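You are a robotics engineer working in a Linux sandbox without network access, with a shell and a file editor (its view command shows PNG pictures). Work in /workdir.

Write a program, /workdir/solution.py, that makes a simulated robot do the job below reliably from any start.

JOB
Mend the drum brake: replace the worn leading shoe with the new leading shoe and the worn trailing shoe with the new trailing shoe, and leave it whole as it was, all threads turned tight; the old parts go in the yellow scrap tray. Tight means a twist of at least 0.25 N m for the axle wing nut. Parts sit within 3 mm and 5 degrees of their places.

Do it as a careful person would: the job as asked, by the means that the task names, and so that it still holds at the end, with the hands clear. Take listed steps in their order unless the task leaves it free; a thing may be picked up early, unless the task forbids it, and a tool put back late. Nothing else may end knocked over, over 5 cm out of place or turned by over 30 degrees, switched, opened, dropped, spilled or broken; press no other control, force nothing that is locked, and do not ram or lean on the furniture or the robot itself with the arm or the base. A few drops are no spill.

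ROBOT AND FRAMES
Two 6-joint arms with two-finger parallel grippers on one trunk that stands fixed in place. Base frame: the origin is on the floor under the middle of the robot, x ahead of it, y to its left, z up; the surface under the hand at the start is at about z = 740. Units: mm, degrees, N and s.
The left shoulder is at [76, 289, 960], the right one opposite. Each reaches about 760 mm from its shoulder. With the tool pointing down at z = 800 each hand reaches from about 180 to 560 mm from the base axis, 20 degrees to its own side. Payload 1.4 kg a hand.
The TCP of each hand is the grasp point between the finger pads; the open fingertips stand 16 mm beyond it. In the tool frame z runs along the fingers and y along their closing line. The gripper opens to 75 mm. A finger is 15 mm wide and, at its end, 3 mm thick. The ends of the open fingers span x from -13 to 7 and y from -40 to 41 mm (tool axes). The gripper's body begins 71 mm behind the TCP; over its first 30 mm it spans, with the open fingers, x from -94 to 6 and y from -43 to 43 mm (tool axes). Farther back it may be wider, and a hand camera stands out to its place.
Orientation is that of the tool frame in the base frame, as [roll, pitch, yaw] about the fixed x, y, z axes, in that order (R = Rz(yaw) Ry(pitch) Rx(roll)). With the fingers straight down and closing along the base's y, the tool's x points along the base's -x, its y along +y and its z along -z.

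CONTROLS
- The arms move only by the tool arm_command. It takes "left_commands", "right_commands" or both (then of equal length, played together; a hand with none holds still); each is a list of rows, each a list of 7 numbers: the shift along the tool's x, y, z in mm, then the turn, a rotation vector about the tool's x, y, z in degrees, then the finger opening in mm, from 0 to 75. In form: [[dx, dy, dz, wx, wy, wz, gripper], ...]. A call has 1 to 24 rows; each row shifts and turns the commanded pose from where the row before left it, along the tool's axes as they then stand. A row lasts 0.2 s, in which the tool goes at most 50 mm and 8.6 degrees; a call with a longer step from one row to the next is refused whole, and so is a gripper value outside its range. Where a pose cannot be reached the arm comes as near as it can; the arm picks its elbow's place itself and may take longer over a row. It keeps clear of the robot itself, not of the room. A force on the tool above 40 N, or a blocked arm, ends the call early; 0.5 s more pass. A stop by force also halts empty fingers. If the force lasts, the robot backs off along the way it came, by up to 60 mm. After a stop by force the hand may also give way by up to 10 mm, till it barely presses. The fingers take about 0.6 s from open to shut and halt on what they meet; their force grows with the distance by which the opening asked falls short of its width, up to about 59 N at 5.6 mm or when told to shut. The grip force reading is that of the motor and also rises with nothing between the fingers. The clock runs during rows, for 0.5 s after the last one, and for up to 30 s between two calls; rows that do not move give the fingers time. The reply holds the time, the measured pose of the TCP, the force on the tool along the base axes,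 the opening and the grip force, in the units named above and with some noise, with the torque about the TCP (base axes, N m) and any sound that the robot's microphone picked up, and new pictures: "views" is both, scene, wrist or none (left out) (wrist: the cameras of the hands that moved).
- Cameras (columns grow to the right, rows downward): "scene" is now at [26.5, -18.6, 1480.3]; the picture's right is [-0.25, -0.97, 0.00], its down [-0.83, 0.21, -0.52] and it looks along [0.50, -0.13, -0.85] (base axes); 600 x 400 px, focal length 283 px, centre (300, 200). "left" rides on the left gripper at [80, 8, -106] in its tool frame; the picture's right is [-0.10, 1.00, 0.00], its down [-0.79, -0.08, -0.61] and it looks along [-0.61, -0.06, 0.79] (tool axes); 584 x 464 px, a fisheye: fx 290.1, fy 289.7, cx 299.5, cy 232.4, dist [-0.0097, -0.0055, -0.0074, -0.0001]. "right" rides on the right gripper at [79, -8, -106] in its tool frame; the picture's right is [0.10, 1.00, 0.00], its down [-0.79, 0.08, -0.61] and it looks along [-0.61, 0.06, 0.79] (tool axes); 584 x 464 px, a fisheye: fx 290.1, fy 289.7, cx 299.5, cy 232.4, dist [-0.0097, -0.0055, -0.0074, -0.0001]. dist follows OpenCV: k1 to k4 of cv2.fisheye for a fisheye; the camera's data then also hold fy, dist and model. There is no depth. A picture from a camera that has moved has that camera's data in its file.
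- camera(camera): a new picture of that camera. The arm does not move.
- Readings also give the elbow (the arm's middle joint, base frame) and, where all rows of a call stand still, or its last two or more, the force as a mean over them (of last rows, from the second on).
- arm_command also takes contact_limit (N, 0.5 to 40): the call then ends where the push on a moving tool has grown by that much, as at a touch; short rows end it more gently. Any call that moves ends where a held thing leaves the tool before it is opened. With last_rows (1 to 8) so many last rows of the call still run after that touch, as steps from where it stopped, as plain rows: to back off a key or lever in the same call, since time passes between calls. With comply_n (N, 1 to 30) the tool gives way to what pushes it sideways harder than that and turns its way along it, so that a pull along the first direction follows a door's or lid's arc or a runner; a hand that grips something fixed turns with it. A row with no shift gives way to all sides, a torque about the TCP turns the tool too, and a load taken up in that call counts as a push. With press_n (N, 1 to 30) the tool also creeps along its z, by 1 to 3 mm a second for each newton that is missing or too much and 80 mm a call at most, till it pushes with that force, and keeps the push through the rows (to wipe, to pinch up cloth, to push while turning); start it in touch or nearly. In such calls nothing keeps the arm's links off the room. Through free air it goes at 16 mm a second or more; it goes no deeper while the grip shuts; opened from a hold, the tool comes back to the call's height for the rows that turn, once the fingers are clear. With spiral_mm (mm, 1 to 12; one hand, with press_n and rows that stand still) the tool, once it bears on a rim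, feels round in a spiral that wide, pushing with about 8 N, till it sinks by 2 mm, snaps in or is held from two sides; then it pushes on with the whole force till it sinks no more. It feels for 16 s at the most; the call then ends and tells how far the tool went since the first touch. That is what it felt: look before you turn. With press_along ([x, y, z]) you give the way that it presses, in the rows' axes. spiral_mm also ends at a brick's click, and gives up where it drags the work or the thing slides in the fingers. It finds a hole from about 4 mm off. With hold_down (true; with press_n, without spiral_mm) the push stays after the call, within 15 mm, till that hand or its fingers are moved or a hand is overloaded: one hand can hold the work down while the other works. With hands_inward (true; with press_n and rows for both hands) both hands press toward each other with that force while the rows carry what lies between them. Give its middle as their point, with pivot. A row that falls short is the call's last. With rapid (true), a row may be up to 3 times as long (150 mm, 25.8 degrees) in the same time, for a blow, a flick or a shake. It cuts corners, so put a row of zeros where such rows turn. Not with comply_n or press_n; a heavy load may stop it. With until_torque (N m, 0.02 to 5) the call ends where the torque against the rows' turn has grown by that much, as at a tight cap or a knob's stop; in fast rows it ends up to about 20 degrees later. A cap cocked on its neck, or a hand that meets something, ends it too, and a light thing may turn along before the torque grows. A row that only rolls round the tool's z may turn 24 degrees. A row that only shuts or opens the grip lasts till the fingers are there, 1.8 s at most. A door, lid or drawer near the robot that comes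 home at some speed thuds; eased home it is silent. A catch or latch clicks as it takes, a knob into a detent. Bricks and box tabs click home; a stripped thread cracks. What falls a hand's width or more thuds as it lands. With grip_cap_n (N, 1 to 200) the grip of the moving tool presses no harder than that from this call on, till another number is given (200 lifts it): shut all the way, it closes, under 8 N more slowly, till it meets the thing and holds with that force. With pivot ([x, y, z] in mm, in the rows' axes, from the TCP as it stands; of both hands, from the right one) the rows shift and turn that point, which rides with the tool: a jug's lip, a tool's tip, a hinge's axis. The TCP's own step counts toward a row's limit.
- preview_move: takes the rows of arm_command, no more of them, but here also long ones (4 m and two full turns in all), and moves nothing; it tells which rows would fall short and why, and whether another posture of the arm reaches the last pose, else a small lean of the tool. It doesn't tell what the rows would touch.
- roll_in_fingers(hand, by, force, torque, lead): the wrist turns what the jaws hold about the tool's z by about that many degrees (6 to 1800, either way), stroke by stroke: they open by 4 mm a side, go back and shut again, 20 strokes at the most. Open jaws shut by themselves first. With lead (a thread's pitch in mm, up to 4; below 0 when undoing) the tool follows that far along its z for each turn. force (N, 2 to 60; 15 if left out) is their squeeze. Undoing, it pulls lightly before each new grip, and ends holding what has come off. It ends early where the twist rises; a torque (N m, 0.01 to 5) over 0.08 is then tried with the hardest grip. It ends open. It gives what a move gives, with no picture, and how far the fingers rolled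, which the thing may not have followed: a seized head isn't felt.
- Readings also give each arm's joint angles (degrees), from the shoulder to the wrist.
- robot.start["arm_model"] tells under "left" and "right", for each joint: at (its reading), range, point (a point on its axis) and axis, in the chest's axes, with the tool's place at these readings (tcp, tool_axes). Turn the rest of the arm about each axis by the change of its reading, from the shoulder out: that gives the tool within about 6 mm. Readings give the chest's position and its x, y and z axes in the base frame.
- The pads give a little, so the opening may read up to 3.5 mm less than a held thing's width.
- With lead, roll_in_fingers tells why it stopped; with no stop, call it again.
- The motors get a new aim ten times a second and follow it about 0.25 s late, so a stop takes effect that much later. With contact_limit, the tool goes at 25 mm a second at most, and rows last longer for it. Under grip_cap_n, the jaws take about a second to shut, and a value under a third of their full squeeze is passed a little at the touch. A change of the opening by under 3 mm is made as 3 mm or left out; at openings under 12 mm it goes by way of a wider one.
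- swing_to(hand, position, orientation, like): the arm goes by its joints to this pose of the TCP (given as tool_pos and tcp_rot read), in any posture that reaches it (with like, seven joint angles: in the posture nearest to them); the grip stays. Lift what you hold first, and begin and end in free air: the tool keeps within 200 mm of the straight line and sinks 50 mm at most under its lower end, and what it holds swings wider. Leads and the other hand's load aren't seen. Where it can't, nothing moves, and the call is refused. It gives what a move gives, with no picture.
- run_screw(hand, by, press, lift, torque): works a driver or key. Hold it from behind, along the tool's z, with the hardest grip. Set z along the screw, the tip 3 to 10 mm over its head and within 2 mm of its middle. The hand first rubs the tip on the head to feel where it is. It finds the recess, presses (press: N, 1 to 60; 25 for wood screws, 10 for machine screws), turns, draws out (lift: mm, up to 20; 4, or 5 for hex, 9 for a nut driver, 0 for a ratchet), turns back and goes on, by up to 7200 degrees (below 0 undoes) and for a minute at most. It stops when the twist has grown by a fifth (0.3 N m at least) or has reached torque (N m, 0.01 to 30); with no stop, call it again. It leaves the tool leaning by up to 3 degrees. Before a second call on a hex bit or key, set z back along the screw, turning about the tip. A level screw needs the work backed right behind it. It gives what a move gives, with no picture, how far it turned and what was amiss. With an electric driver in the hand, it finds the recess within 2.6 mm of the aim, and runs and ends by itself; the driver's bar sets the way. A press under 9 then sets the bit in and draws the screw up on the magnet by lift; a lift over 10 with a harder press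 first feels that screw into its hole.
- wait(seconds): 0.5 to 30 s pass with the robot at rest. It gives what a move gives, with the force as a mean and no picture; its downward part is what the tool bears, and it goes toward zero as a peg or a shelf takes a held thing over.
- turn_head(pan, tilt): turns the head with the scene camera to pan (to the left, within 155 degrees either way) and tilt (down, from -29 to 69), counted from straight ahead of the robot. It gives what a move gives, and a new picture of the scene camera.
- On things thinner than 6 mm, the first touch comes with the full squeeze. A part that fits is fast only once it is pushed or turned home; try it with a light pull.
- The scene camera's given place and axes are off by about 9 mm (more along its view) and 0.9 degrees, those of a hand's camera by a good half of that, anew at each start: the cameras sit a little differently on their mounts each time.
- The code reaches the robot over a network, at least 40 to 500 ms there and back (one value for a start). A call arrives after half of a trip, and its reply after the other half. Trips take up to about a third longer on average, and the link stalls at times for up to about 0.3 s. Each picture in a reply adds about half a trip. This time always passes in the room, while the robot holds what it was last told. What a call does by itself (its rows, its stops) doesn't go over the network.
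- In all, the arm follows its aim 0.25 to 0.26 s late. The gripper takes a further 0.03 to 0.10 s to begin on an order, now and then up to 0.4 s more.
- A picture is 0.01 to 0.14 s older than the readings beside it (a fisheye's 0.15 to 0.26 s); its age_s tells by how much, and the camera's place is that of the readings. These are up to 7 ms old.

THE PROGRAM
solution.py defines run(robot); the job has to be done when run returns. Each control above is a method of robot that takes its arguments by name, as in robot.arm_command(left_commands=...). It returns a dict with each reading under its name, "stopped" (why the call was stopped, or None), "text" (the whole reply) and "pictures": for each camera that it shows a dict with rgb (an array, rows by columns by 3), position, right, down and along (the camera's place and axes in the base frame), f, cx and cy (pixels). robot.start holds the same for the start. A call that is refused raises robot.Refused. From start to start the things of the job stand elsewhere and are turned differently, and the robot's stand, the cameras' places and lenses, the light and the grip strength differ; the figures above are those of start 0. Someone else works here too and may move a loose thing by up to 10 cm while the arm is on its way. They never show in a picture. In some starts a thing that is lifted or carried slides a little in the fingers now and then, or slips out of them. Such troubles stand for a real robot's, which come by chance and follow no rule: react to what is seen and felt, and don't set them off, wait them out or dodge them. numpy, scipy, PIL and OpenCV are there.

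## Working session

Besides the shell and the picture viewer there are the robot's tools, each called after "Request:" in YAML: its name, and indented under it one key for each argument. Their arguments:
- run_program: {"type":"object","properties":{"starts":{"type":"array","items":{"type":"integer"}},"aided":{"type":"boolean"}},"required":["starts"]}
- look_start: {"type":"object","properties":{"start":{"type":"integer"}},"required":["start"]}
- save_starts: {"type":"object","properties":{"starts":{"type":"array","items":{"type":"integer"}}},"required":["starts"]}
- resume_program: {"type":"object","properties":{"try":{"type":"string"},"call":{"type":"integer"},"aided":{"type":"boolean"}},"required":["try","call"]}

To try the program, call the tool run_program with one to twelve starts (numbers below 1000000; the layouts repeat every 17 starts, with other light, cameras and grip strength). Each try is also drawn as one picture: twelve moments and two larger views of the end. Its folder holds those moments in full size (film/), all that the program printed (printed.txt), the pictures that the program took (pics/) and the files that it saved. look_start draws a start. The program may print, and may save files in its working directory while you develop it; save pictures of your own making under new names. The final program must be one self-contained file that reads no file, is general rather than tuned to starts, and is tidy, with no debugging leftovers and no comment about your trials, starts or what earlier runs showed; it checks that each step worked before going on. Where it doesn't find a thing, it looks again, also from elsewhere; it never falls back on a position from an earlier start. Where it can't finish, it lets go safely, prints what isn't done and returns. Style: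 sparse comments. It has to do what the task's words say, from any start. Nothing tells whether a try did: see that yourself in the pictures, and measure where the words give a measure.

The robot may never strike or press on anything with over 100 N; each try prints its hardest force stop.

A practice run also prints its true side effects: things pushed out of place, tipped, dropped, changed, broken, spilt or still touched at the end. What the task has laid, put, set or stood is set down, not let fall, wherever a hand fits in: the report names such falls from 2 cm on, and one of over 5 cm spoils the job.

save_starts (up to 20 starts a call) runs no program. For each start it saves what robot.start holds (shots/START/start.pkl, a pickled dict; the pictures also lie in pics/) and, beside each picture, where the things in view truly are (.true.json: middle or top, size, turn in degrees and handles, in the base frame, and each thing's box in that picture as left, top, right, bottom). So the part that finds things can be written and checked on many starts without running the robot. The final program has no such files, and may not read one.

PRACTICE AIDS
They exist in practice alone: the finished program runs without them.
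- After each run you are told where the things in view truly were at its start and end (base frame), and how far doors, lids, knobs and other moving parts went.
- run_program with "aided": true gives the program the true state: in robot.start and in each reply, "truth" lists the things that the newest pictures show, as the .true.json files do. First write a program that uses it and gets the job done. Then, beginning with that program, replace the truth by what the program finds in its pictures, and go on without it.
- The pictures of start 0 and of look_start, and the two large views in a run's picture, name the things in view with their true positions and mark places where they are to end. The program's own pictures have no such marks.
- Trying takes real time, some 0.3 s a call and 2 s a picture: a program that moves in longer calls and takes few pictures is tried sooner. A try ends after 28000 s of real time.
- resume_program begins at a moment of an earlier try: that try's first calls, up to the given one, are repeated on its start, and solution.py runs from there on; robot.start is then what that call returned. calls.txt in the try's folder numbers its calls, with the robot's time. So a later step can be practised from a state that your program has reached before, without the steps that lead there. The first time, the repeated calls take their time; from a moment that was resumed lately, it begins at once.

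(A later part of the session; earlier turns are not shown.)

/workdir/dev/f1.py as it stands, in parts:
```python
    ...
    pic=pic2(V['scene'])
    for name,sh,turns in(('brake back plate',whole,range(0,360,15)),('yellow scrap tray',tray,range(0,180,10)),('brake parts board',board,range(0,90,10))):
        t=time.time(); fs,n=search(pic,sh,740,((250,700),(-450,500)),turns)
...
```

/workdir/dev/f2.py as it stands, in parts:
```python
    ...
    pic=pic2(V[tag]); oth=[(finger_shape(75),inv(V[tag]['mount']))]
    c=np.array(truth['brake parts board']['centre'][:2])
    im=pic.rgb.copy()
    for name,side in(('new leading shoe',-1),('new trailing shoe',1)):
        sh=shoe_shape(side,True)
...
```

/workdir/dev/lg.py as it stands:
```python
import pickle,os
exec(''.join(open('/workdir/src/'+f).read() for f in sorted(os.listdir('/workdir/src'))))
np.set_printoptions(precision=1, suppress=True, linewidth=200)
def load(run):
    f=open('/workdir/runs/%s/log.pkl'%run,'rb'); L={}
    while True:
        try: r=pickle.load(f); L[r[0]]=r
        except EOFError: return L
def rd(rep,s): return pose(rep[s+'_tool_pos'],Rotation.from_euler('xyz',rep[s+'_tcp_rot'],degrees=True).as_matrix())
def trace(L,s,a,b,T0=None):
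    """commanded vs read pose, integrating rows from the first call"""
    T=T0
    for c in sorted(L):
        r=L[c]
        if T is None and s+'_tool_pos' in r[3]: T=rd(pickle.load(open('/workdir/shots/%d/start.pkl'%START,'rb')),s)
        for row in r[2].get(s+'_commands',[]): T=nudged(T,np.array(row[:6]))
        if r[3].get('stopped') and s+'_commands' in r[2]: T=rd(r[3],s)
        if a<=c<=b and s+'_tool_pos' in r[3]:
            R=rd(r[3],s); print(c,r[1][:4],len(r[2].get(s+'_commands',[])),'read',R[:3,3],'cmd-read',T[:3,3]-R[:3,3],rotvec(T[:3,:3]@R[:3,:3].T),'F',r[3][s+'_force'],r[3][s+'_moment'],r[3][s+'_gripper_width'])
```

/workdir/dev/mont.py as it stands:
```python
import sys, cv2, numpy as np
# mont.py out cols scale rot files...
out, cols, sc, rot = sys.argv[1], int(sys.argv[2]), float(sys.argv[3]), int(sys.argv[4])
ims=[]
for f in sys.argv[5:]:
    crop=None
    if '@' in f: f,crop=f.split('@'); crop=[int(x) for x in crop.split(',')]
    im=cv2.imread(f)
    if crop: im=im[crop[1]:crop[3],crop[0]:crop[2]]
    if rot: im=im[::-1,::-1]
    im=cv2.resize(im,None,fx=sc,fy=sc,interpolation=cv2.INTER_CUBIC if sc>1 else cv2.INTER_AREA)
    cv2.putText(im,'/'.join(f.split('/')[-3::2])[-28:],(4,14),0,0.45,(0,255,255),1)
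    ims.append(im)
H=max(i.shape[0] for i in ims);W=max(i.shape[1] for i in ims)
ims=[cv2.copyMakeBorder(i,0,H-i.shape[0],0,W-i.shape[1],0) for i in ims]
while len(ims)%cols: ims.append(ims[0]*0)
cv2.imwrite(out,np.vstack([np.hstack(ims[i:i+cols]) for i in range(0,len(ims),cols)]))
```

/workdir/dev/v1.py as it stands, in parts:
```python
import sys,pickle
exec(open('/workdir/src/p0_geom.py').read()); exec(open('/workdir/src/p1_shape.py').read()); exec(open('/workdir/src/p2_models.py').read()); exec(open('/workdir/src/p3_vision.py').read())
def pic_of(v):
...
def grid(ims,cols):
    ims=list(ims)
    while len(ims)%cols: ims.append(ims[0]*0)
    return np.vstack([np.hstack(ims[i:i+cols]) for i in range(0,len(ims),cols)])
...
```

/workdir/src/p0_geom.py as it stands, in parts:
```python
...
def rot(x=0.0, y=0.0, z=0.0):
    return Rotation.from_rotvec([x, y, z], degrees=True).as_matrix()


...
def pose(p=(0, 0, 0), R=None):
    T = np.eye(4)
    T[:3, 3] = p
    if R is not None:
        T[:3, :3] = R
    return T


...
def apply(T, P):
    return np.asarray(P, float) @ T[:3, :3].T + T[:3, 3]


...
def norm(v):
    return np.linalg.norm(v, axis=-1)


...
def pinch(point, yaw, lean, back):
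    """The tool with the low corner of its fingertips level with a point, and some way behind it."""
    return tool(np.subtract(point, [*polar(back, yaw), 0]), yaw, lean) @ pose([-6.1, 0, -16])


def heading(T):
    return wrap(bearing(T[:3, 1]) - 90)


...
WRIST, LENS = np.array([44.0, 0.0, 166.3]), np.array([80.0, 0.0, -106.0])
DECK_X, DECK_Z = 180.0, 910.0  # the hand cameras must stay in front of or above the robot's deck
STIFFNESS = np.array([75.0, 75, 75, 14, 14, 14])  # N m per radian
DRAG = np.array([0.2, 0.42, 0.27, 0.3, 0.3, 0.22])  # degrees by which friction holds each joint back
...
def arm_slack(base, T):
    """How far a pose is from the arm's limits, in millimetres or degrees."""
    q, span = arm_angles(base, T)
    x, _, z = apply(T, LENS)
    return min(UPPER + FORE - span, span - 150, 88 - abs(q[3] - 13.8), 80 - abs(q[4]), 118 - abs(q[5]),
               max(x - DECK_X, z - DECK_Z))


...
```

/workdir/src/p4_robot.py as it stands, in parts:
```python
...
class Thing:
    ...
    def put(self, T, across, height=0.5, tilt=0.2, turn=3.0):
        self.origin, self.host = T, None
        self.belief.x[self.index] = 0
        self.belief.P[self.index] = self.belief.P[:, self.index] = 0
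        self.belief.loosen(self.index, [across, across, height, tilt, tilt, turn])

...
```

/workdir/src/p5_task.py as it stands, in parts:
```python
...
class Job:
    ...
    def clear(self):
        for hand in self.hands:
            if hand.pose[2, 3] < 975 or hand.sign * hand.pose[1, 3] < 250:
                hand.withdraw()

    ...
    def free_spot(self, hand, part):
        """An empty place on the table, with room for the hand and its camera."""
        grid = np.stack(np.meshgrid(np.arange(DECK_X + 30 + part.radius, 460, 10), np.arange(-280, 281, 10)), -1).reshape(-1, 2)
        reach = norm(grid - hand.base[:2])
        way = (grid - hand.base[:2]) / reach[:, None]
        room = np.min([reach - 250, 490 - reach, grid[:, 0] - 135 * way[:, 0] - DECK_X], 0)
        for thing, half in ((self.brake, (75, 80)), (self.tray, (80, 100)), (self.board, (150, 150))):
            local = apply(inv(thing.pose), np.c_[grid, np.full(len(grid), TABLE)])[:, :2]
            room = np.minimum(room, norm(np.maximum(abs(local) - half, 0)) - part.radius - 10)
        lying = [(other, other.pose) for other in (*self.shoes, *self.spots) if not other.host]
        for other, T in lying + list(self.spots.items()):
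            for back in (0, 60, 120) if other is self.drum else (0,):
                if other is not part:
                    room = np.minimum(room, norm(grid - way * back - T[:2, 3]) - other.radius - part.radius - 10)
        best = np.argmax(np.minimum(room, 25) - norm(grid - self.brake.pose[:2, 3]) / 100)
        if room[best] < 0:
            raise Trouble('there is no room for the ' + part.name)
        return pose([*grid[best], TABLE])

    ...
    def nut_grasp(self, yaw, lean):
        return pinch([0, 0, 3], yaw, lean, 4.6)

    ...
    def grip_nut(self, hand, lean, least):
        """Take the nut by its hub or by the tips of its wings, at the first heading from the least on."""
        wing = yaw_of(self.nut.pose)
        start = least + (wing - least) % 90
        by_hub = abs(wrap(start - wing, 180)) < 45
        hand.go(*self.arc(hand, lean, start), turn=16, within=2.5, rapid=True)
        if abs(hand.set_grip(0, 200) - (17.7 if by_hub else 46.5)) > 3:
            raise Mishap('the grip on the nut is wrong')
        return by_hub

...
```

```bash
cd /workdir; python3 - <<'E'
exec(open('/workdir/dev/lg.py').read())
L=load('025_start8')
for c in range(719,731):
    if c in L:
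        r=L[c]; 
        if 'left_tool_pos' in r[3]:
            R=rd(r[3],'left'); print(c,r[1],{k:(len(v) if isinstance(v,list) else v) for k,v in r[2].items()},R[:3,3],'%.0f'%heading(R),r[3]['left_force'],r[3]['left_gripper_width'],r[3]['left_grip_force'])
for c in (702,703,704,705,709,710,711,712,713,714,715):
        r=L[c]; 
        if 'left_tool_pos' in r[3]:
            R=rd(r[3],'right'); print(c,r[1],{k:(len(v) if isinstance(v,list) else v) for k,v in r[2].items()},R[:3,3],'%.0f'%heading(R),r[3]['right_force'],r[3]['right_gripper_width'],r[3]['right_grip_force'])
E
ls runs/025_start8/film; python3 dev/mont.py /tmp/a.png 2 1 0 runs/025_start8/ov012.jpg runs/025_start8/ov008.jpg
```

```text
719 arm_command {'right_commands': 15} [ 322.4  299.7 1003.8] -0 [-0.8, -0.1, 0.1] 70.0 0.0
720 arm_command {'left_commands': 12} [483.4  90.5 887.8] -28 [-1.8, 0.7, -0.4] 70.0 0.0
721 wait {'seconds': 0.5} [483.4  90.5 887.8] -28 [-2.1, 0.5, -0.9] 70.0 0.1
723 arm_command {'left_commands': 4} [487.8  88.3 875.4] -29 [-0.5, 0.4, 0.0] 70.0 0.1
724 wait {'seconds': 0.5} [487.8  88.3 875.4] -29 [-1.7, 0.4, 0.2] 70.0 0.1
726 wait {'seconds': 0.5} [487.8  88.3 875.4] -29 [-0.7, 1.3, 0.7] 70.0 0.1
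728 arm_command {'left_commands': 5, 'rapid': True} [487.7  88.  847.7] -43 [-4.2, 1.2, -1.0] 70.0 0.1
729 arm_command {'left_commands': 1, 'grip_cap_n': 200} [488.9  87.7 849.1] -44 [0.5, -0.7, 0.1] 24.4 51.1
702 arm_command {'right_commands': 8, 'rapid': True} [488.8  70.6 857.7] 110 [-4.7, -2.7, -0.4] 69.6 0.1
703 arm_command {'right_commands': 1, 'grip_cap_n': 200} [490.2  70.6 859.8] 110 [-0.7, -0.6, -0.4] 18.2 51.3
704 arm_command {'right_commands': 24, 'until_torque': 0.2} [475.8  77.9 856.5] 9 [2.9, 1.1, -0.3] 17.8 51.1
705 arm_command {'right_commands': 6, 'until_torque': 0.2} [475.5  79.3 856. ] -3 [0.2, -1.2, -0.8] 17.8 50.7
709 arm_command {'right_commands': 10, 'rapid': True} [486.2  70.5 862.9] 87 [0.4, 0.8, -0.2] 70.0 0.1
710 arm_command {'right_commands': 4, 'rapid': True} [485.9  70.1 861.1] 87 [1.3, 2.1, 0.6] 70.0 0.2
711 arm_command {'right_commands': 1, 'grip_cap_n': 200} [485.9  70.4 860.7] 87 [-1.5, -1.1, 0.9] 46.9 51.1
712 arm_command {'right_commands': 24, 'until_torque': 0.2} [481.3  71.9 859.8] 59 [0.1, 0.5, 0.8] 46.9 51.3
713 arm_command {'right_commands': 7} [480.7  72.6 859.3] 55 [-1.9, -4.4, -0.1] 46.9 50.6
714 arm_command {'right_commands': 7} [480.5  72.7 859.6] 52 [-0.6, -0.8, -0.2] 46.9 50.4
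715 arm_command {'right_commands': 7} [480.1  73.2 859.6] 49 [0.9, -1.3, 0.8] 46.9 50.5
00_1307s.png
01_1307s.png
02_1307s.png
03_1377s.png
04_1377s.png
05_1377s.png
06_1377s.png
07_1377s.png
08_1377s.png
09_1381s.png
10_1381s.png
11_1381s.png
```

View /workdir/runs/025_start8/film.png

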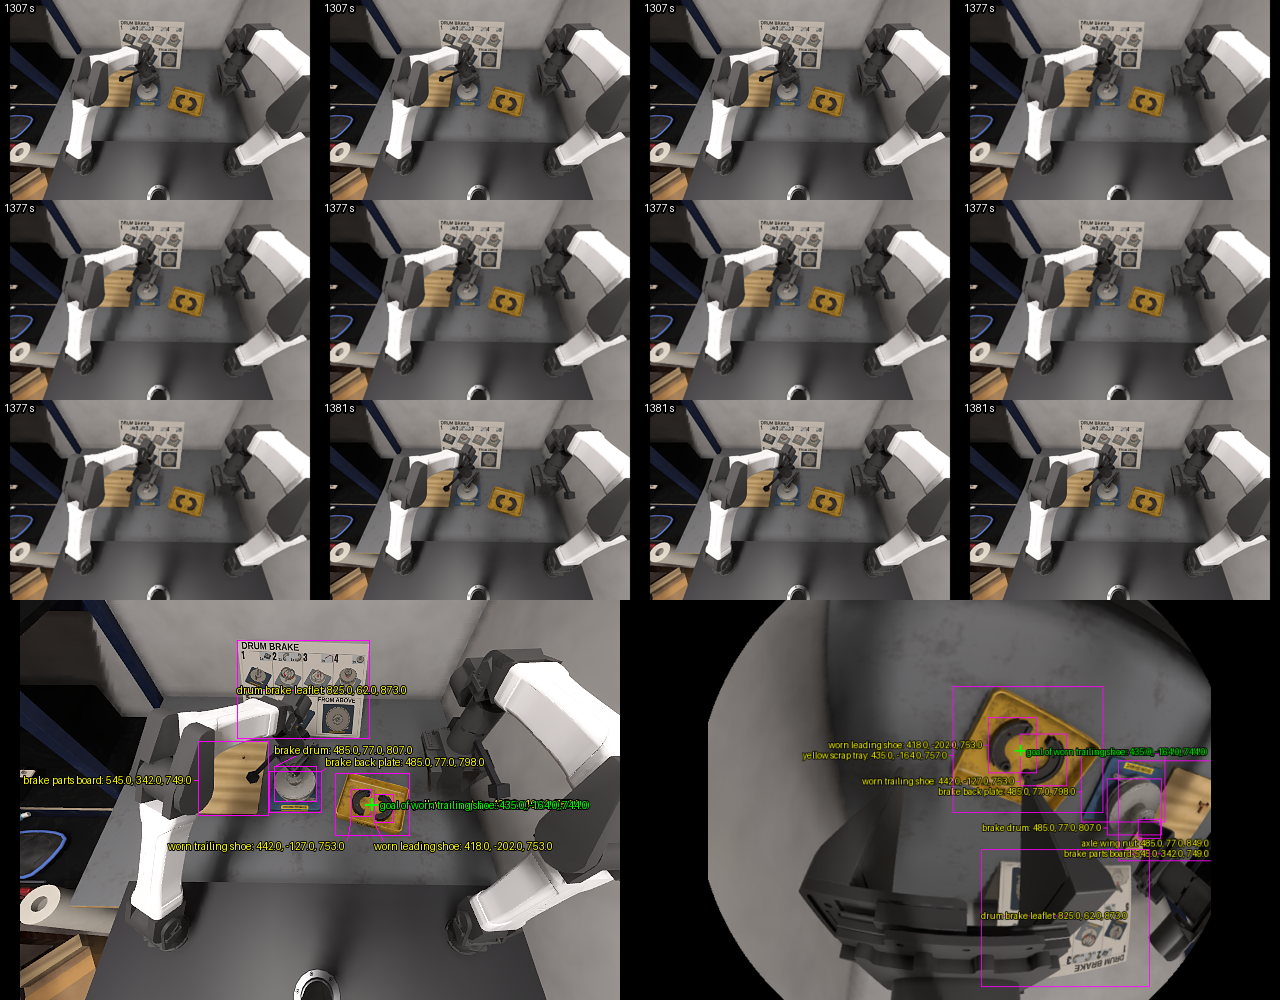

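```bash
cd /workdir; python3 - <<'E'
def sub(f,a,b):
    s=open(f).read(); assert s.count(a)==1,(f,a); open(f,'w').write(s.replace(a,b))
f='src/p0_geom.py'
sub(f,'''DECK_X, DECK_Z = 180.0, 910.0  # the hand cameras must stay in front of or above the robot's deck
''','''TOOL_LIMIT, LENS_LIMIT = (226, 850), (186, 875)  # x or z that must be passed to clear the robot's deck
''')
sub(f,'''    x, _, z = apply(T, LENS)
''','')
sub(f,'''               max(x - DECK_X, z - DECK_Z))''','''               max(T[:3:2, 3] - TOOL_LIMIT), max(apply(T, LENS)[::2] - LENS_LIMIT))''')
f='src/p5_task.py'
sub(f,"np.arange(DECK_X + 30 + part.radius, 460, 10)","np.arange(205 + part.radius, 460, 10)")
sub(f,"room = np.min([reach - 250, 490 - reach, grid[:, 0] - 135 * way[:, 0] - DECK_X], 0)",
 "room = np.min([reach - 230, 490 - reach, grid[:, 0] - 30 * way[:, 0] - TOOL_LIMIT[0],\n                       grid[:, 0] - 138 * way[:, 0] - LENS_LIMIT[0]], 0)")
sub(f,"return pinch([0, 0, 3], yaw, lean, 4.6)","return pinch([0, 0, 5], yaw, lean, 4.6)")
sub(f,"turn=16, within=2.5, rapid=True)","step=4, turn=16, within=2.2, rapid=True)")
sub(f,"        if room[best] < 0:\n","        note('room', room[best], grid[best])\n        if room[best] < 0:\n")
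E
cat > dev/reach.py <<'E'
import pickle,json,io,contextlib
exec(''.join(open('/workdir/src/'+f).read() for f in sorted(__import__('os').listdir('/workdir/src'))))
class Rb: pass
R=[]
def note(*a): R.append(int(a[1]))
for k in range(17):
    r=Rb(); r.start=pickle.load(open('/workdir/shots/%d/start.pkl'%k,'rb')); j=Job(r)
    T={}
    for c in('scene','left','right'):
        d=json.load(open('/workdir/shots/%d/pics/000_%s.true.json'%(k,c)))
        for t in (d if isinstance(d,list) else d['things']): T[t['name']]=t
    def P(n,z=740): t=T[n]; return pose([*t['centre'][:2],z],rot(z=t['yaw']+90))
    j.brake.put(P('brake back plate'),1); j.tray.put(P('yellow scrap tray'),1); j.board.put(P('brake parts board'),1)
    for s,n in((-1,'new leading shoe'),(1,'new trailing shoe')): j.new[s].put(P(n if n in T else 'brake parts board',758),1)
    h=j.near=min(j.hands,key=lambda hand: norm(j.brake.pose[:3,3]-hand.base))
    R.clear()
    try:
        for p in(j.drum,j.spring,j.nut): j.spots[p]=j.free_spot(h,p)
    except Trouble as e: print(e)
    print(k,h.side,[T[:2,3].astype(int).tolist() for T in j.spots.values()],R,[(T[n]['centre'][:2],T[n]['yaw']) if n in T else None for n in('new leading shoe','new trailing shoe')])
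E
python3 dev/reach.py
```

```text
0 right [[319, 10], [343, -130], [373, -230]] [25, 26, 26] [([475.0, 146.0], -90.0), ([475.0, 228.0], 90.0)]
1 left [[349, -10], [323, 130], [263, -120]] [25, 21, 16] [([475.0, 196.0], -90.0), ([475.0, 278.0], 90.0)]
2 left [[349, 70], [283, -90], [333, 190]] [31, 25, 18] [([476.0, 261.0], -91.0), ([478.0, 343.0], 89.0)]
3 right [[329, -80], [273, 110], [333, -200]] [27, 23, 9] [([477.0, 144.0], -91.0), ([478.0, 227.0], 89.0)]
4 right [[329, -90], [353, -230], [293, 100]] [24, 28, 26] [([477.0, 101.0], -89.0), ([476.0, 184.0], 91.0)]
5 left [[319, 40], [333, 180], [343, 280]] [25, 20, 18] [([479.0, 266.0], -90.0), ([479.0, 349.0], 90.0)]
6 left [[329, 50], [263, -120], [333, 180]] [25, 16, 20] [([475.0, 246.0], -90.0), ([475.0, 328.0], 90.0)]
7 right [[339, -60], [273, 110], [343, -190]] [26, 23, 28] [([482.0, 114.0], -89.0), ([480.0, 196.0], 91.0)]
8 left [[309, 50], [333, 180], [343, 270]] [25, 15, 14] [([381.0, 373.0], -4.0), ([475.0, 328.0], 90.0)]
9 left [[339, 10], [323, 140], [273, -120]] [25, 18, 18] [([475.0, 196.0], -90.0), ([475.0, 278.0], 90.0)]
10 left [[329, 40], [333, 170], [273, -120]] [25, 17, 19] [([475.0, 246.0], -90.0), ([475.0, 328.0], 90.0)]
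11 left [[349, 50], [343, 190], [283, -90]] [25, 25, 28] [([475.0, 296.0], -90.0), ([475.0, 378.0], 90.0)]
12 left [[339, -20], [353, 130], [343, 280]] [26, 25, 18] [([480.0, 259.0], -91.0), ([481.0, 342.0], 89.0)]
13 left [[339, 40], [273, -120], [333, 170]] [25, 19, 22] [([475.0, 196.0], -90.0), ([475.0, 278.0], 90.0)]
14 left [[309, 30], [323, 160], [343, 250]] [27, 15, 14] [([475.0, 196.0], -90.0), ([475.0, 278.0], 90.0)]
15 right [[319, -60], [263, 120], [333, -180]] [26, 16, 18] [([475.0, 146.0], -90.0), ([475.0, 228.0], 90.0)]
16 left [[349, 70], [283, -90], [333, 190]] [25, 25, 19] [([474.0, 246.0], -90.0), ([474.0, 328.0], 90.0)]
```

```bash
cd /workdir && ls && cat dev/build.sh && wc -l src/* && cat dev/debug.py && cat dev/all.py
```

```text
dev
pics
runs
shots
solution.py
src
start0
#!/bin/bash
# build.sh [experiment file]
cd /workdir; cat src/p[0-9]*.py > solution.py
if [ -n "$1" ]; then cat dev/debug.py "$1" >> solution.py; fi
python3 -c "import ast;ast.parse(open('/workdir/solution.py').read())"
  163 src/p0_geom.py
  132 src/p1_shape.py
  100 src/p2_models.py
  185 src/p3_vision.py
  243 src/p4_robot.py
  525 src/p5_task.py
 1348 total


# ================================================================ development hooks
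import pickle, time, os, traceback
np.set_printoptions(precision=1, suppress=True, linewidth=200)
_n = [0]
_last = {}
CALLS = [0]
ROBOT = [None]


def note(*args):
    print('   ', *[round(float(a), 2) if isinstance(a, float) else between(np.eye(4), a) if np.shape(a) == (4, 4) else a for a in args], '@%d' % CALLS[0])


def overlay(pic, shape, M, others=(), tag=''):
    P, kind, uv, n = pic.edges(shape, M, others)
    lo, hi = (uv.min(0), uv.max(0)) if len(P) else (np.zeros(2), np.array([584, 464]))
    size = max(120, (hi - lo).max() + 50)
    sc = 560 / size
    o = (lo + hi) / 2 - size / 2
    im = cv2.warpAffine(pic.rgb, np.array([[sc, 0, -o[0] * sc], [0, sc, -o[1] * sc]]), (560, 560), flags=cv2.INTER_CUBIC)
    im = np.clip(im * (200 / max(np.percentile(im, 97), 60)), 0, 255).astype(np.uint8)
    if len(P):
        off, st = pic.match(kind, uv, n, 2)
        for p, g in zip(uv, (st > 1.8) & (abs(off) < 0.9)):
            cv2.circle(im, tuple(np.round((p - o) * sc * 16).astype(int)), 15, (0, 255, 0) if g else (255, 0, 0), -1, cv2.LINE_AA, 4)
    im = np.ascontiguousarray(im[::-1, ::-1, ::-1])
    cv2.putText(im, tag, (4, 30), 0, 0.45, (0, 255, 255), 1)
    return im


_best = best_fit


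def best_fit(pic, shape, prior, spread, others=(), *a, **kw):
    fit = _best(pic, shape, prior, spread, others, *a, **kw)
    _last.update(fit=fit, pic=pic, shape=shape, prior=prior, spread=spread, others=others)
    return fit


def _report(kind, hand, name, T=None):
    fit = _last['fit']
    _n[0] += 1
    tag = '%d %s %s %s sup %.2f sh %.2f d %s' % (_n[0], hand.side[0], kind, name, fit.support, fit.share, between(_last['prior'], fit.pose))
    print('  ', tag, *(() if T is None else ('at', T[:3, 3] - [0, 0, TABLE], rotvec(T[:3, :3]))), '@%d' % CALLS[0])
    cv2.imwrite('ov%03d.jpg' % _n[0], overlay(_last['pic'], _last['shape'], fit.pose, _last['others'], tag))


def _wrap(cls, name, after):
    f = getattr(cls, name)

    def g(*a, **kw):
        r = f(*a, **kw)
        after(r, *a)
        return r
    setattr(cls, name, g)


_wrap(Hand, 'locate', lambda r, h, thing, *a: _report('see' if r else 'MISS', h, thing.name, thing.pose))
_wrap(Hand, 'inspect', lambda r, h, *a: _report('held' if r else 'NOTHELD', h, h.held.name, h.pose @ h.in_hand))
_wrap(Job, 'measure', lambda r, job, h, part, *a: _report('meas', h, part.name))
_wrap(Hand, 'calibrate', lambda r, h, *a: note('cal', h.side, r, h.mount[:3, 3]))
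_wrap(Job, 'choose', lambda r, *a: note('lean', round(180 - tilt_of(r))))
_wrap(Job, 'lift', lambda r, job, h, *a: note('width', h.width))
_search = search


def search(pic, camera, thing, *a, **kw):
    t = time.time()
    T = _search(pic, camera, thing, *a, **kw)
    note('search', thing.name, T if T is not None else 'NONE', '%.0fs' % (time.time() - t))
    return T


class Spy:
    def __init__(self, robot):
        self._r = robot
        self.truth = {t['name']: t for t in robot.start.get('truth', [])}
        self.start, self.t = robot.start, 0

    def __getattr__(self, name):
        f = getattr(self._r, name)
        if name == 'Refused':
            return f

        def call(**kw):
            rep = f(**kw)
            CALLS[0] += 1
            self.t = rep.get('t', self.t)
            pickle.dump((CALLS[0], name, kw, {k: v for k, v in rep.items() if k != 'pictures'}), open('log.pkl', 'ab'))
            self.truth.update({t['name']: t for t in rep.get('truth', [])})
            self.last = rep
            extra = {k: v for k, v in rep.items() if v is not None and not k.startswith(('left_', 'right_', 'chest', 'head', 'stopped in')) and k not in ('text', 't', 'truth', 'pictures', 'taken', 'stops so far') and 'joints allow' not in k}
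            if extra:
                print('  !! call', CALLS[0], name, extra)
            return rep
        return call


def tr(*names):
    for k, t in ROBOT[0].truth.items():
        if any(n in k for n in names) and 'centre' in t:
            print('    truth', t['name'], t['centre'], 'yaw', t['yaw'], 'tilt', t['tilt'], t['foot_top_z'])


def objects(job):
    return [job, job.belief, *job.hands, job.brake, job.tray, job.board, job.nut, job.drum, job.spring, *job.shoes]


def save(job, k):
    obs = objects(job)

    class P(pickle.Pickler):
        def persistent_id(self, o):
            return next((i for i, x in enumerate(obs) if x is o), None)
    skip = ('robot', 'shape', 'twin', 'picture', 'reply', 'rest', 'radius', 'weight', 'play', 'period')
    with open('st%02d_%d.pkl' % (k, CALLS[0]), 'wb') as f:
        P(f).dump([{a: v for a, v in o.__dict__.items() if a not in skip} for o in obs])


def begin(robot):
    """Returns the job and the first step to do."""
    robot = ROBOT[0] = Spy(robot)
    if robot.start['t'] < 1:
        return Job(robot), 0
    path = open('/workdir/dev/resume.txt').read().strip()
    robot.start = pickle.load(open('/workdir/shots/0/start.pkl', 'rb'))
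    job = Job(robot)
    obs = objects(job)

    class U(pickle.Unpickler):
        def persistent_load(self, i):
            return obs[i]
    for o, d in zip(obs, U(open(path, 'rb')).load()):
        o.__dict__.update(d)
    job.dress()
    k, CALLS[0] = map(int, path.split('/st')[-1][:-4].split('_'))
    rep = robot.wait(seconds=0.5)
    for h in job.hands:
        h.note(rep)
    return job, k


def play(job, first, last=99):
    for k, (name, step) in list(enumerate(job.steps()))[first:last]:
        print('STEP', k, name, '@%d' % CALLS[0], 't %.0f' % ROBOT[0].t)
        try:
            job.attempt(step) if hasattr(job, 'attempt') else step()
        except (Trouble, Mishap) as e:
            print('FAILED', k, name, repr(e), '@%d' % CALLS[0])
            job.let_go()
            return False
        save(job, k + 1)
    return True


def run(robot):
    job, first = begin(robot)
    play(job, first, int(open('/workdir/dev/last.txt').read()))
    tr('')
```

```bash
cd /workdir && cat src/p4_robot.py
```

```text
# ---------------------------------------------------------------- what is known of arms and things

class Belief:
    """Kalman filter over the arms' errors and the places of the things on the table."""

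    def __init__(self):
        self.x, self.P = np.zeros(0), np.zeros((0, 0))

    def add(self, sigma):
        index = len(self.x) + np.arange(len(sigma))
        self.x = np.r_[self.x, np.zeros(len(sigma))]
        self.P = np.pad(self.P, (0, len(sigma)))
        self.loosen(index, sigma)
        return index

    def loosen(self, index, sigma):
        self.P[index, index] += np.square(sigma)

    def slope(self, predict, index):
        M, J = predict(), np.zeros((6, len(self.x)))
        for i in index:
            self.x[i] += 0.01
            J[:, i] = between(M, predict()) / 0.01
            self.x[i] -= 0.01
        return J

    def update(self, predict, J, fit):
        S = J @ self.P @ J.T
        gain = self.P @ J.T @ np.linalg.inv(S)
        for _ in range(4):
            self.x += gain @ between(predict(), fit.pose)
        self.P -= gain @ (S - np.linalg.inv(np.linalg.inv(S) + fit.info)) @ gain.T


class Thing:
    """Lies on the table, or sits in a host, where it belongs within some play of its home.

    It looks the same again after a turn by its period; a twin is a shape that it may be mistaken for.
    """

    def __init__(self, belief, name, shape, radius, height=0.0, play=(), rest=np.eye(4), weight=0.0, period=360, twin=None):
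        self.belief, self.name, self.shape, self.period, self.twin = belief, name, shape, period, twin
        self.radius, self.play, self.rest, self.weight = radius, play, rest, weight
        self.home = self.seat = pose([0, 0, height])
        self.index = belief.add(np.zeros(6))
        self.origin = self.host = None

    def put(self, T, across, height=0.5, tilt=0.2, turn=3.0):
        self.origin, self.host = T, None
        self.belief.x[self.index] = 0
        self.belief.P[self.index] = self.belief.P[:, self.index] = 0
        self.belief.loosen(self.index, [across, across, height, tilt, tilt, turn])

    @property
    def pose(self):
        return self.host.pose @ self.seat if self.host else nudged(self.origin, self.belief.x[self.index])

    @property
    def seated(self):
        return bool(self.host) and all(norm(off) < play for off, play in zip(np.split(between(self.home, self.seat), [2, 3, 5]), self.play))


class Hand:
    def __init__(self, robot, side, belief):
        self.robot, self.side, self.belief = robot, side, belief
        self.sign = 1 if side == 'left' else -1
        self.base = np.array([60, 300 * self.sign, 0]) + robot.start['chest position']
        self.index = belief.add([0.8, 1.3, 1.5, 2.5, 2, 2.5, 3, 3, 3, 0.5, 0.5, 0.5])
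        self.reading = None
        self.note(robot.start)
        self.grip = self.opening = 75
        self.aim, self.trim = self.angles, np.zeros(6)
        self.load, self.held, self.in_hand = 0.0, None, None
        self.picture = Picture(robot.start['pictures'][side])
        self.mount = inv(self.reading) @ self.picture.place

    def note(self, reply):
        R = Rotation.from_euler('xyz', reply[self.side + '_tcp_rot'], degrees=True).as_matrix()
        T = pose(reply[self.side + '_tool_pos'], R)
        if self.reading is not None:
            way = between(self.reading, T)
            far = norm(way[:3]) + 2 * norm(way[3:])
            self.belief.loosen(self.index[6:], np.sqrt(0.1 + far / 100) * np.array([1, 1, 1, 0.2, 0.2, 0.2]))
        self.reading = T
        self.angles = arm_angles(self.base, T)[0]
        self.width = reply[self.side + '_gripper_width']
        self.twist = reply[self.side + '_moment'][2]
        return reply

    def true_pose(self, angles):
        e = self.belief.x[self.index]
        return shifted(arm_pose(self.base, angles + e[:6]), e[6:9]) @ pose(R=rot(*e[9:]))

    @property
    def pose(self):
        return self.true_pose(self.angles) @ inv(arm_pose(self.base, self.angles)) @ self.reading

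    def reading_for(self, T):
        guess = T
        for _ in range(4):
            angles = arm_angles(self.base, guess)[0]
            guess = T @ inv(self.true_pose(angles)) @ arm_pose(self.base, angles)
        return guess

    def slack(self, T):
        return arm_slack(self.base, self.reading_for(T))

    def eased(self, T, margin=5):
        """T, leant toward the shoulder just enough to be within reach."""
        axis = np.r_[polar(1, bearing(T[:3, 3] - self.base) - 90), 0]
        for tilt in range(45):
            leant = turned(T, rot(*axis * tilt), T[:3, 3])
            if self.slack(leant) >= margin:
                return leant
        return T

    def angles_for(self, T):
        return arm_angles(self.base, self.reading_for(T))[0]

    def viewpoint(self, point, distance):
        """A pose from which the camera sees a point clear of the fingers."""
        ray = apply(self.mount, [0, *polar(distance, 110)])
        views = [tool(point, bearing(point - self.base), lean) @ pose(-ray) for lean in range(6, 40, 2)]
        return max(views, key=lambda T: min(self.slack(T), 5))

    def drive(self, aims, **options):
        """Command joint angles in turn; tells whether a stop on torque came first."""
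        poses = [arm_pose(self.base, self.aim)]
        for q in aims:
            poses += stages(poses[-1], arm_pose(self.base, q), *((140, 25) if options.get('rapid') else (45, 8.2)))
        rows = [[*map(float, between(A, B)), float(self.grip)] for A, B in zip(poses, poses[1:])]
        self.aim = aims[-1]
        for i in range(0, len(rows), 24):
            reply = self.note(self.robot.arm_command(**{self.side + '_commands': rows[i:i + 24]}, **options))
            why = reply['stopped']
            if why or any('out of reach' in key for key in reply):
                self.aim, self.trim = self.angles, np.zeros(6)
                if why and not ('until_torque' in options and 'torque' in why):
                    raise Mishap(why)
                return bool(why)
        return False

    def follow(self, path, step=30.0, turn=7.5, push=(0, 0, 0), **options):
        """Go through true poses in straight legs, aiming ahead by what friction, load and push take."""
        poses = [self.pose]
        for goal in path:
            poses += stages(poses[-1], goal, step, turn)
        qs = np.array([self.angles] + [self.angles_for(T) for T in poses[1:]])
        force = np.add(push, [0, 0, self.load])
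        aims = [q + self.trim + arm_yield(self.base, q, force, np.zeros(3)) for q in qs[1:]]
        lead = np.clip(25 * np.diff(qs, axis=0), -0.7 * DRAG, 0.7 * DRAG)
        quiver = aims[-1] + np.outer([1, -1, 0], [0.02, 0, 0, 0, 0, 0])
        return self.drive([*(aims + lead), *quiver], **options)

    def go(self, *path, within=None, **options):
        self.follow(path, **options)
        for _ in range(6 if within else 0):
            if norm(between(self.pose, path[-1]) * [1, 1, 0.5, 0.5, 0.5, 0.5]) < within:
                break
            self.trim = np.clip(self.trim + 0.35 * (self.angles_for(path[-1]) - self.angles), -2, 2)
            self.follow(path[-1:], **options)
        if norm(between(self.pose, path[-1])[:3]) > 20:
            raise Mishap('the %s hand is held up' % self.side)

    def travel(self, goal):
        """Rise above everything on the table, and cross to a goal or to the place over it."""
        level = TABLE + 155 + (0.55 * self.held.radius if self.held else 0)
        here = self.pose
        top, over = (raised(T, max(0, level - T[2, 3])) for T in (here, goal))
        self.aim, self.trim = self.aim - self.trim, np.zeros(6)
        way = stages(here, top, 30, 7.5) + stages(self.eased(top), self.eased(over), 40, 7.5)
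        self.go(*[self.eased(T) for T in way], step=45)
        drift = self.angles + arm_yield(self.base, self.angles, [0, 0, self.load], np.zeros(3)) - self.aim
        self.aim = self.aim + drift - 0.8 * np.clip(drift, -DRAG, DRAG)

    def withdraw(self):
        self.travel(tool([335, 290 * self.sign, 1000], 0))

    def set_grip(self, opening, force=None):
        self.grip = opening
        self.drive([self.aim], **({} if force is None else {'grip_cap_n': force}))
        return self.width

    def snap(self):
        self.note(self.robot.wait(seconds=0.5))
        return Picture(self.robot.camera(camera=self.side)['pictures'][self.side])

    def calibrate(self, pics):
        """Find how the camera sits on its mount from the outline of the open fingers."""
        shape, prior = finger_shape(self.width), inv(self.mount)
        shape.solids = []
        P, _, _, n = pics[0].edges(shape, prior)
        axis = np.arange(-13, 13.1, 1.3)
        shifts = np.stack(np.meshgrid(axis, axis, axis), -1).reshape(-1, 1, 3)
        uv = pics[0].project(apply(prior, P + shifts))
        score = 0
        for pic in pics:
            light = cv2.GaussianBlur(pic.channels[..., 0], (0, 0), 1.2)
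            score = score + np.clip(pic.sample(light, uv - n) - pic.sample(light, uv + n), -2, 8).sum(1)
        fit = Fit(pics, shape, prior @ pose(shifts[score.argmax(), 0]), prior, np.diag([16, 16, 16, 0.05, 0.05, 0.05]),
                  reaches=(3, 3, 2, 2))
        self.mount = inv(fit.pose)
        return fit.support

    @property
    def camera(self):
        return self.pose @ self.mount

    def blockers(self, *things):
        """What may hide things from the camera: the fingers, what they hold, and the things given."""
        others = [(finger_shape(self.width), inv(self.mount))]
        others += [(self.held.shape, inv(self.mount) @ self.in_hand)] if self.held else []
        return others + [(thing.shape, inv(self.camera) @ thing.pose) for thing in things]

    def locate(self, thing, pic, hiding=()):
        """Fit a resting thing near its expected place, and learn from it."""
        def predict():
            return inv(self.camera) @ thing.pose

        prior, J = predict(), self.belief.slope(predict, np.r_[self.index, thing.index])
        spread = J @ self.belief.P @ J.T
        radius = np.clip(2 * np.sqrt(np.trace(spread[:3, :3])) * pic.f[0] / norm(prior[:3, 3]), 8, 60)
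        count = min(int(np.sqrt(spread[5, 5]) / 2), 4)
        tries = variants(prior, range(-4 * count, 4 * count + 1, 4), (0.94, 0.97, 1, 1.03, 1.06) if radius > 20 else (1,))
        fit = best_fit(pic, thing.shape, prior, spread, self.blockers(*hiding), radius, tries)
        if fit.support > SURE:
            self.belief.update(predict, J, fit)
        return fit.support > SURE

    def inspect(self, pic, others=()):
        """Fit the held thing; tells whether it is still there."""
        eye, shape, others = inv(self.mount), self.held.shape, self.blockers()[:1] + list(others)
        prior = eye @ self.in_hand
        fit = best_fit(pic, shape, prior, np.diag([4, 4, 4, 25, 25, 25]), others, 10, [prior])
        if fit.support < 0.65:
            swung = [eye @ turned(self.in_hand, rot(y=a), [0, 0, 10]) for a in range(-40, 41, 4)]
            slid = best_fit(pic, shape, prior, np.diag([64, 64, 64, 400, 400, 400]), others, 24, swung)
            fit = slid if slid.support > max(fit.support + 0.1, 0.55) else fit
        if fit.support > 0.45:
            self.in_hand = self.mount @ fit.pose
        return fit.support > 0.45
```

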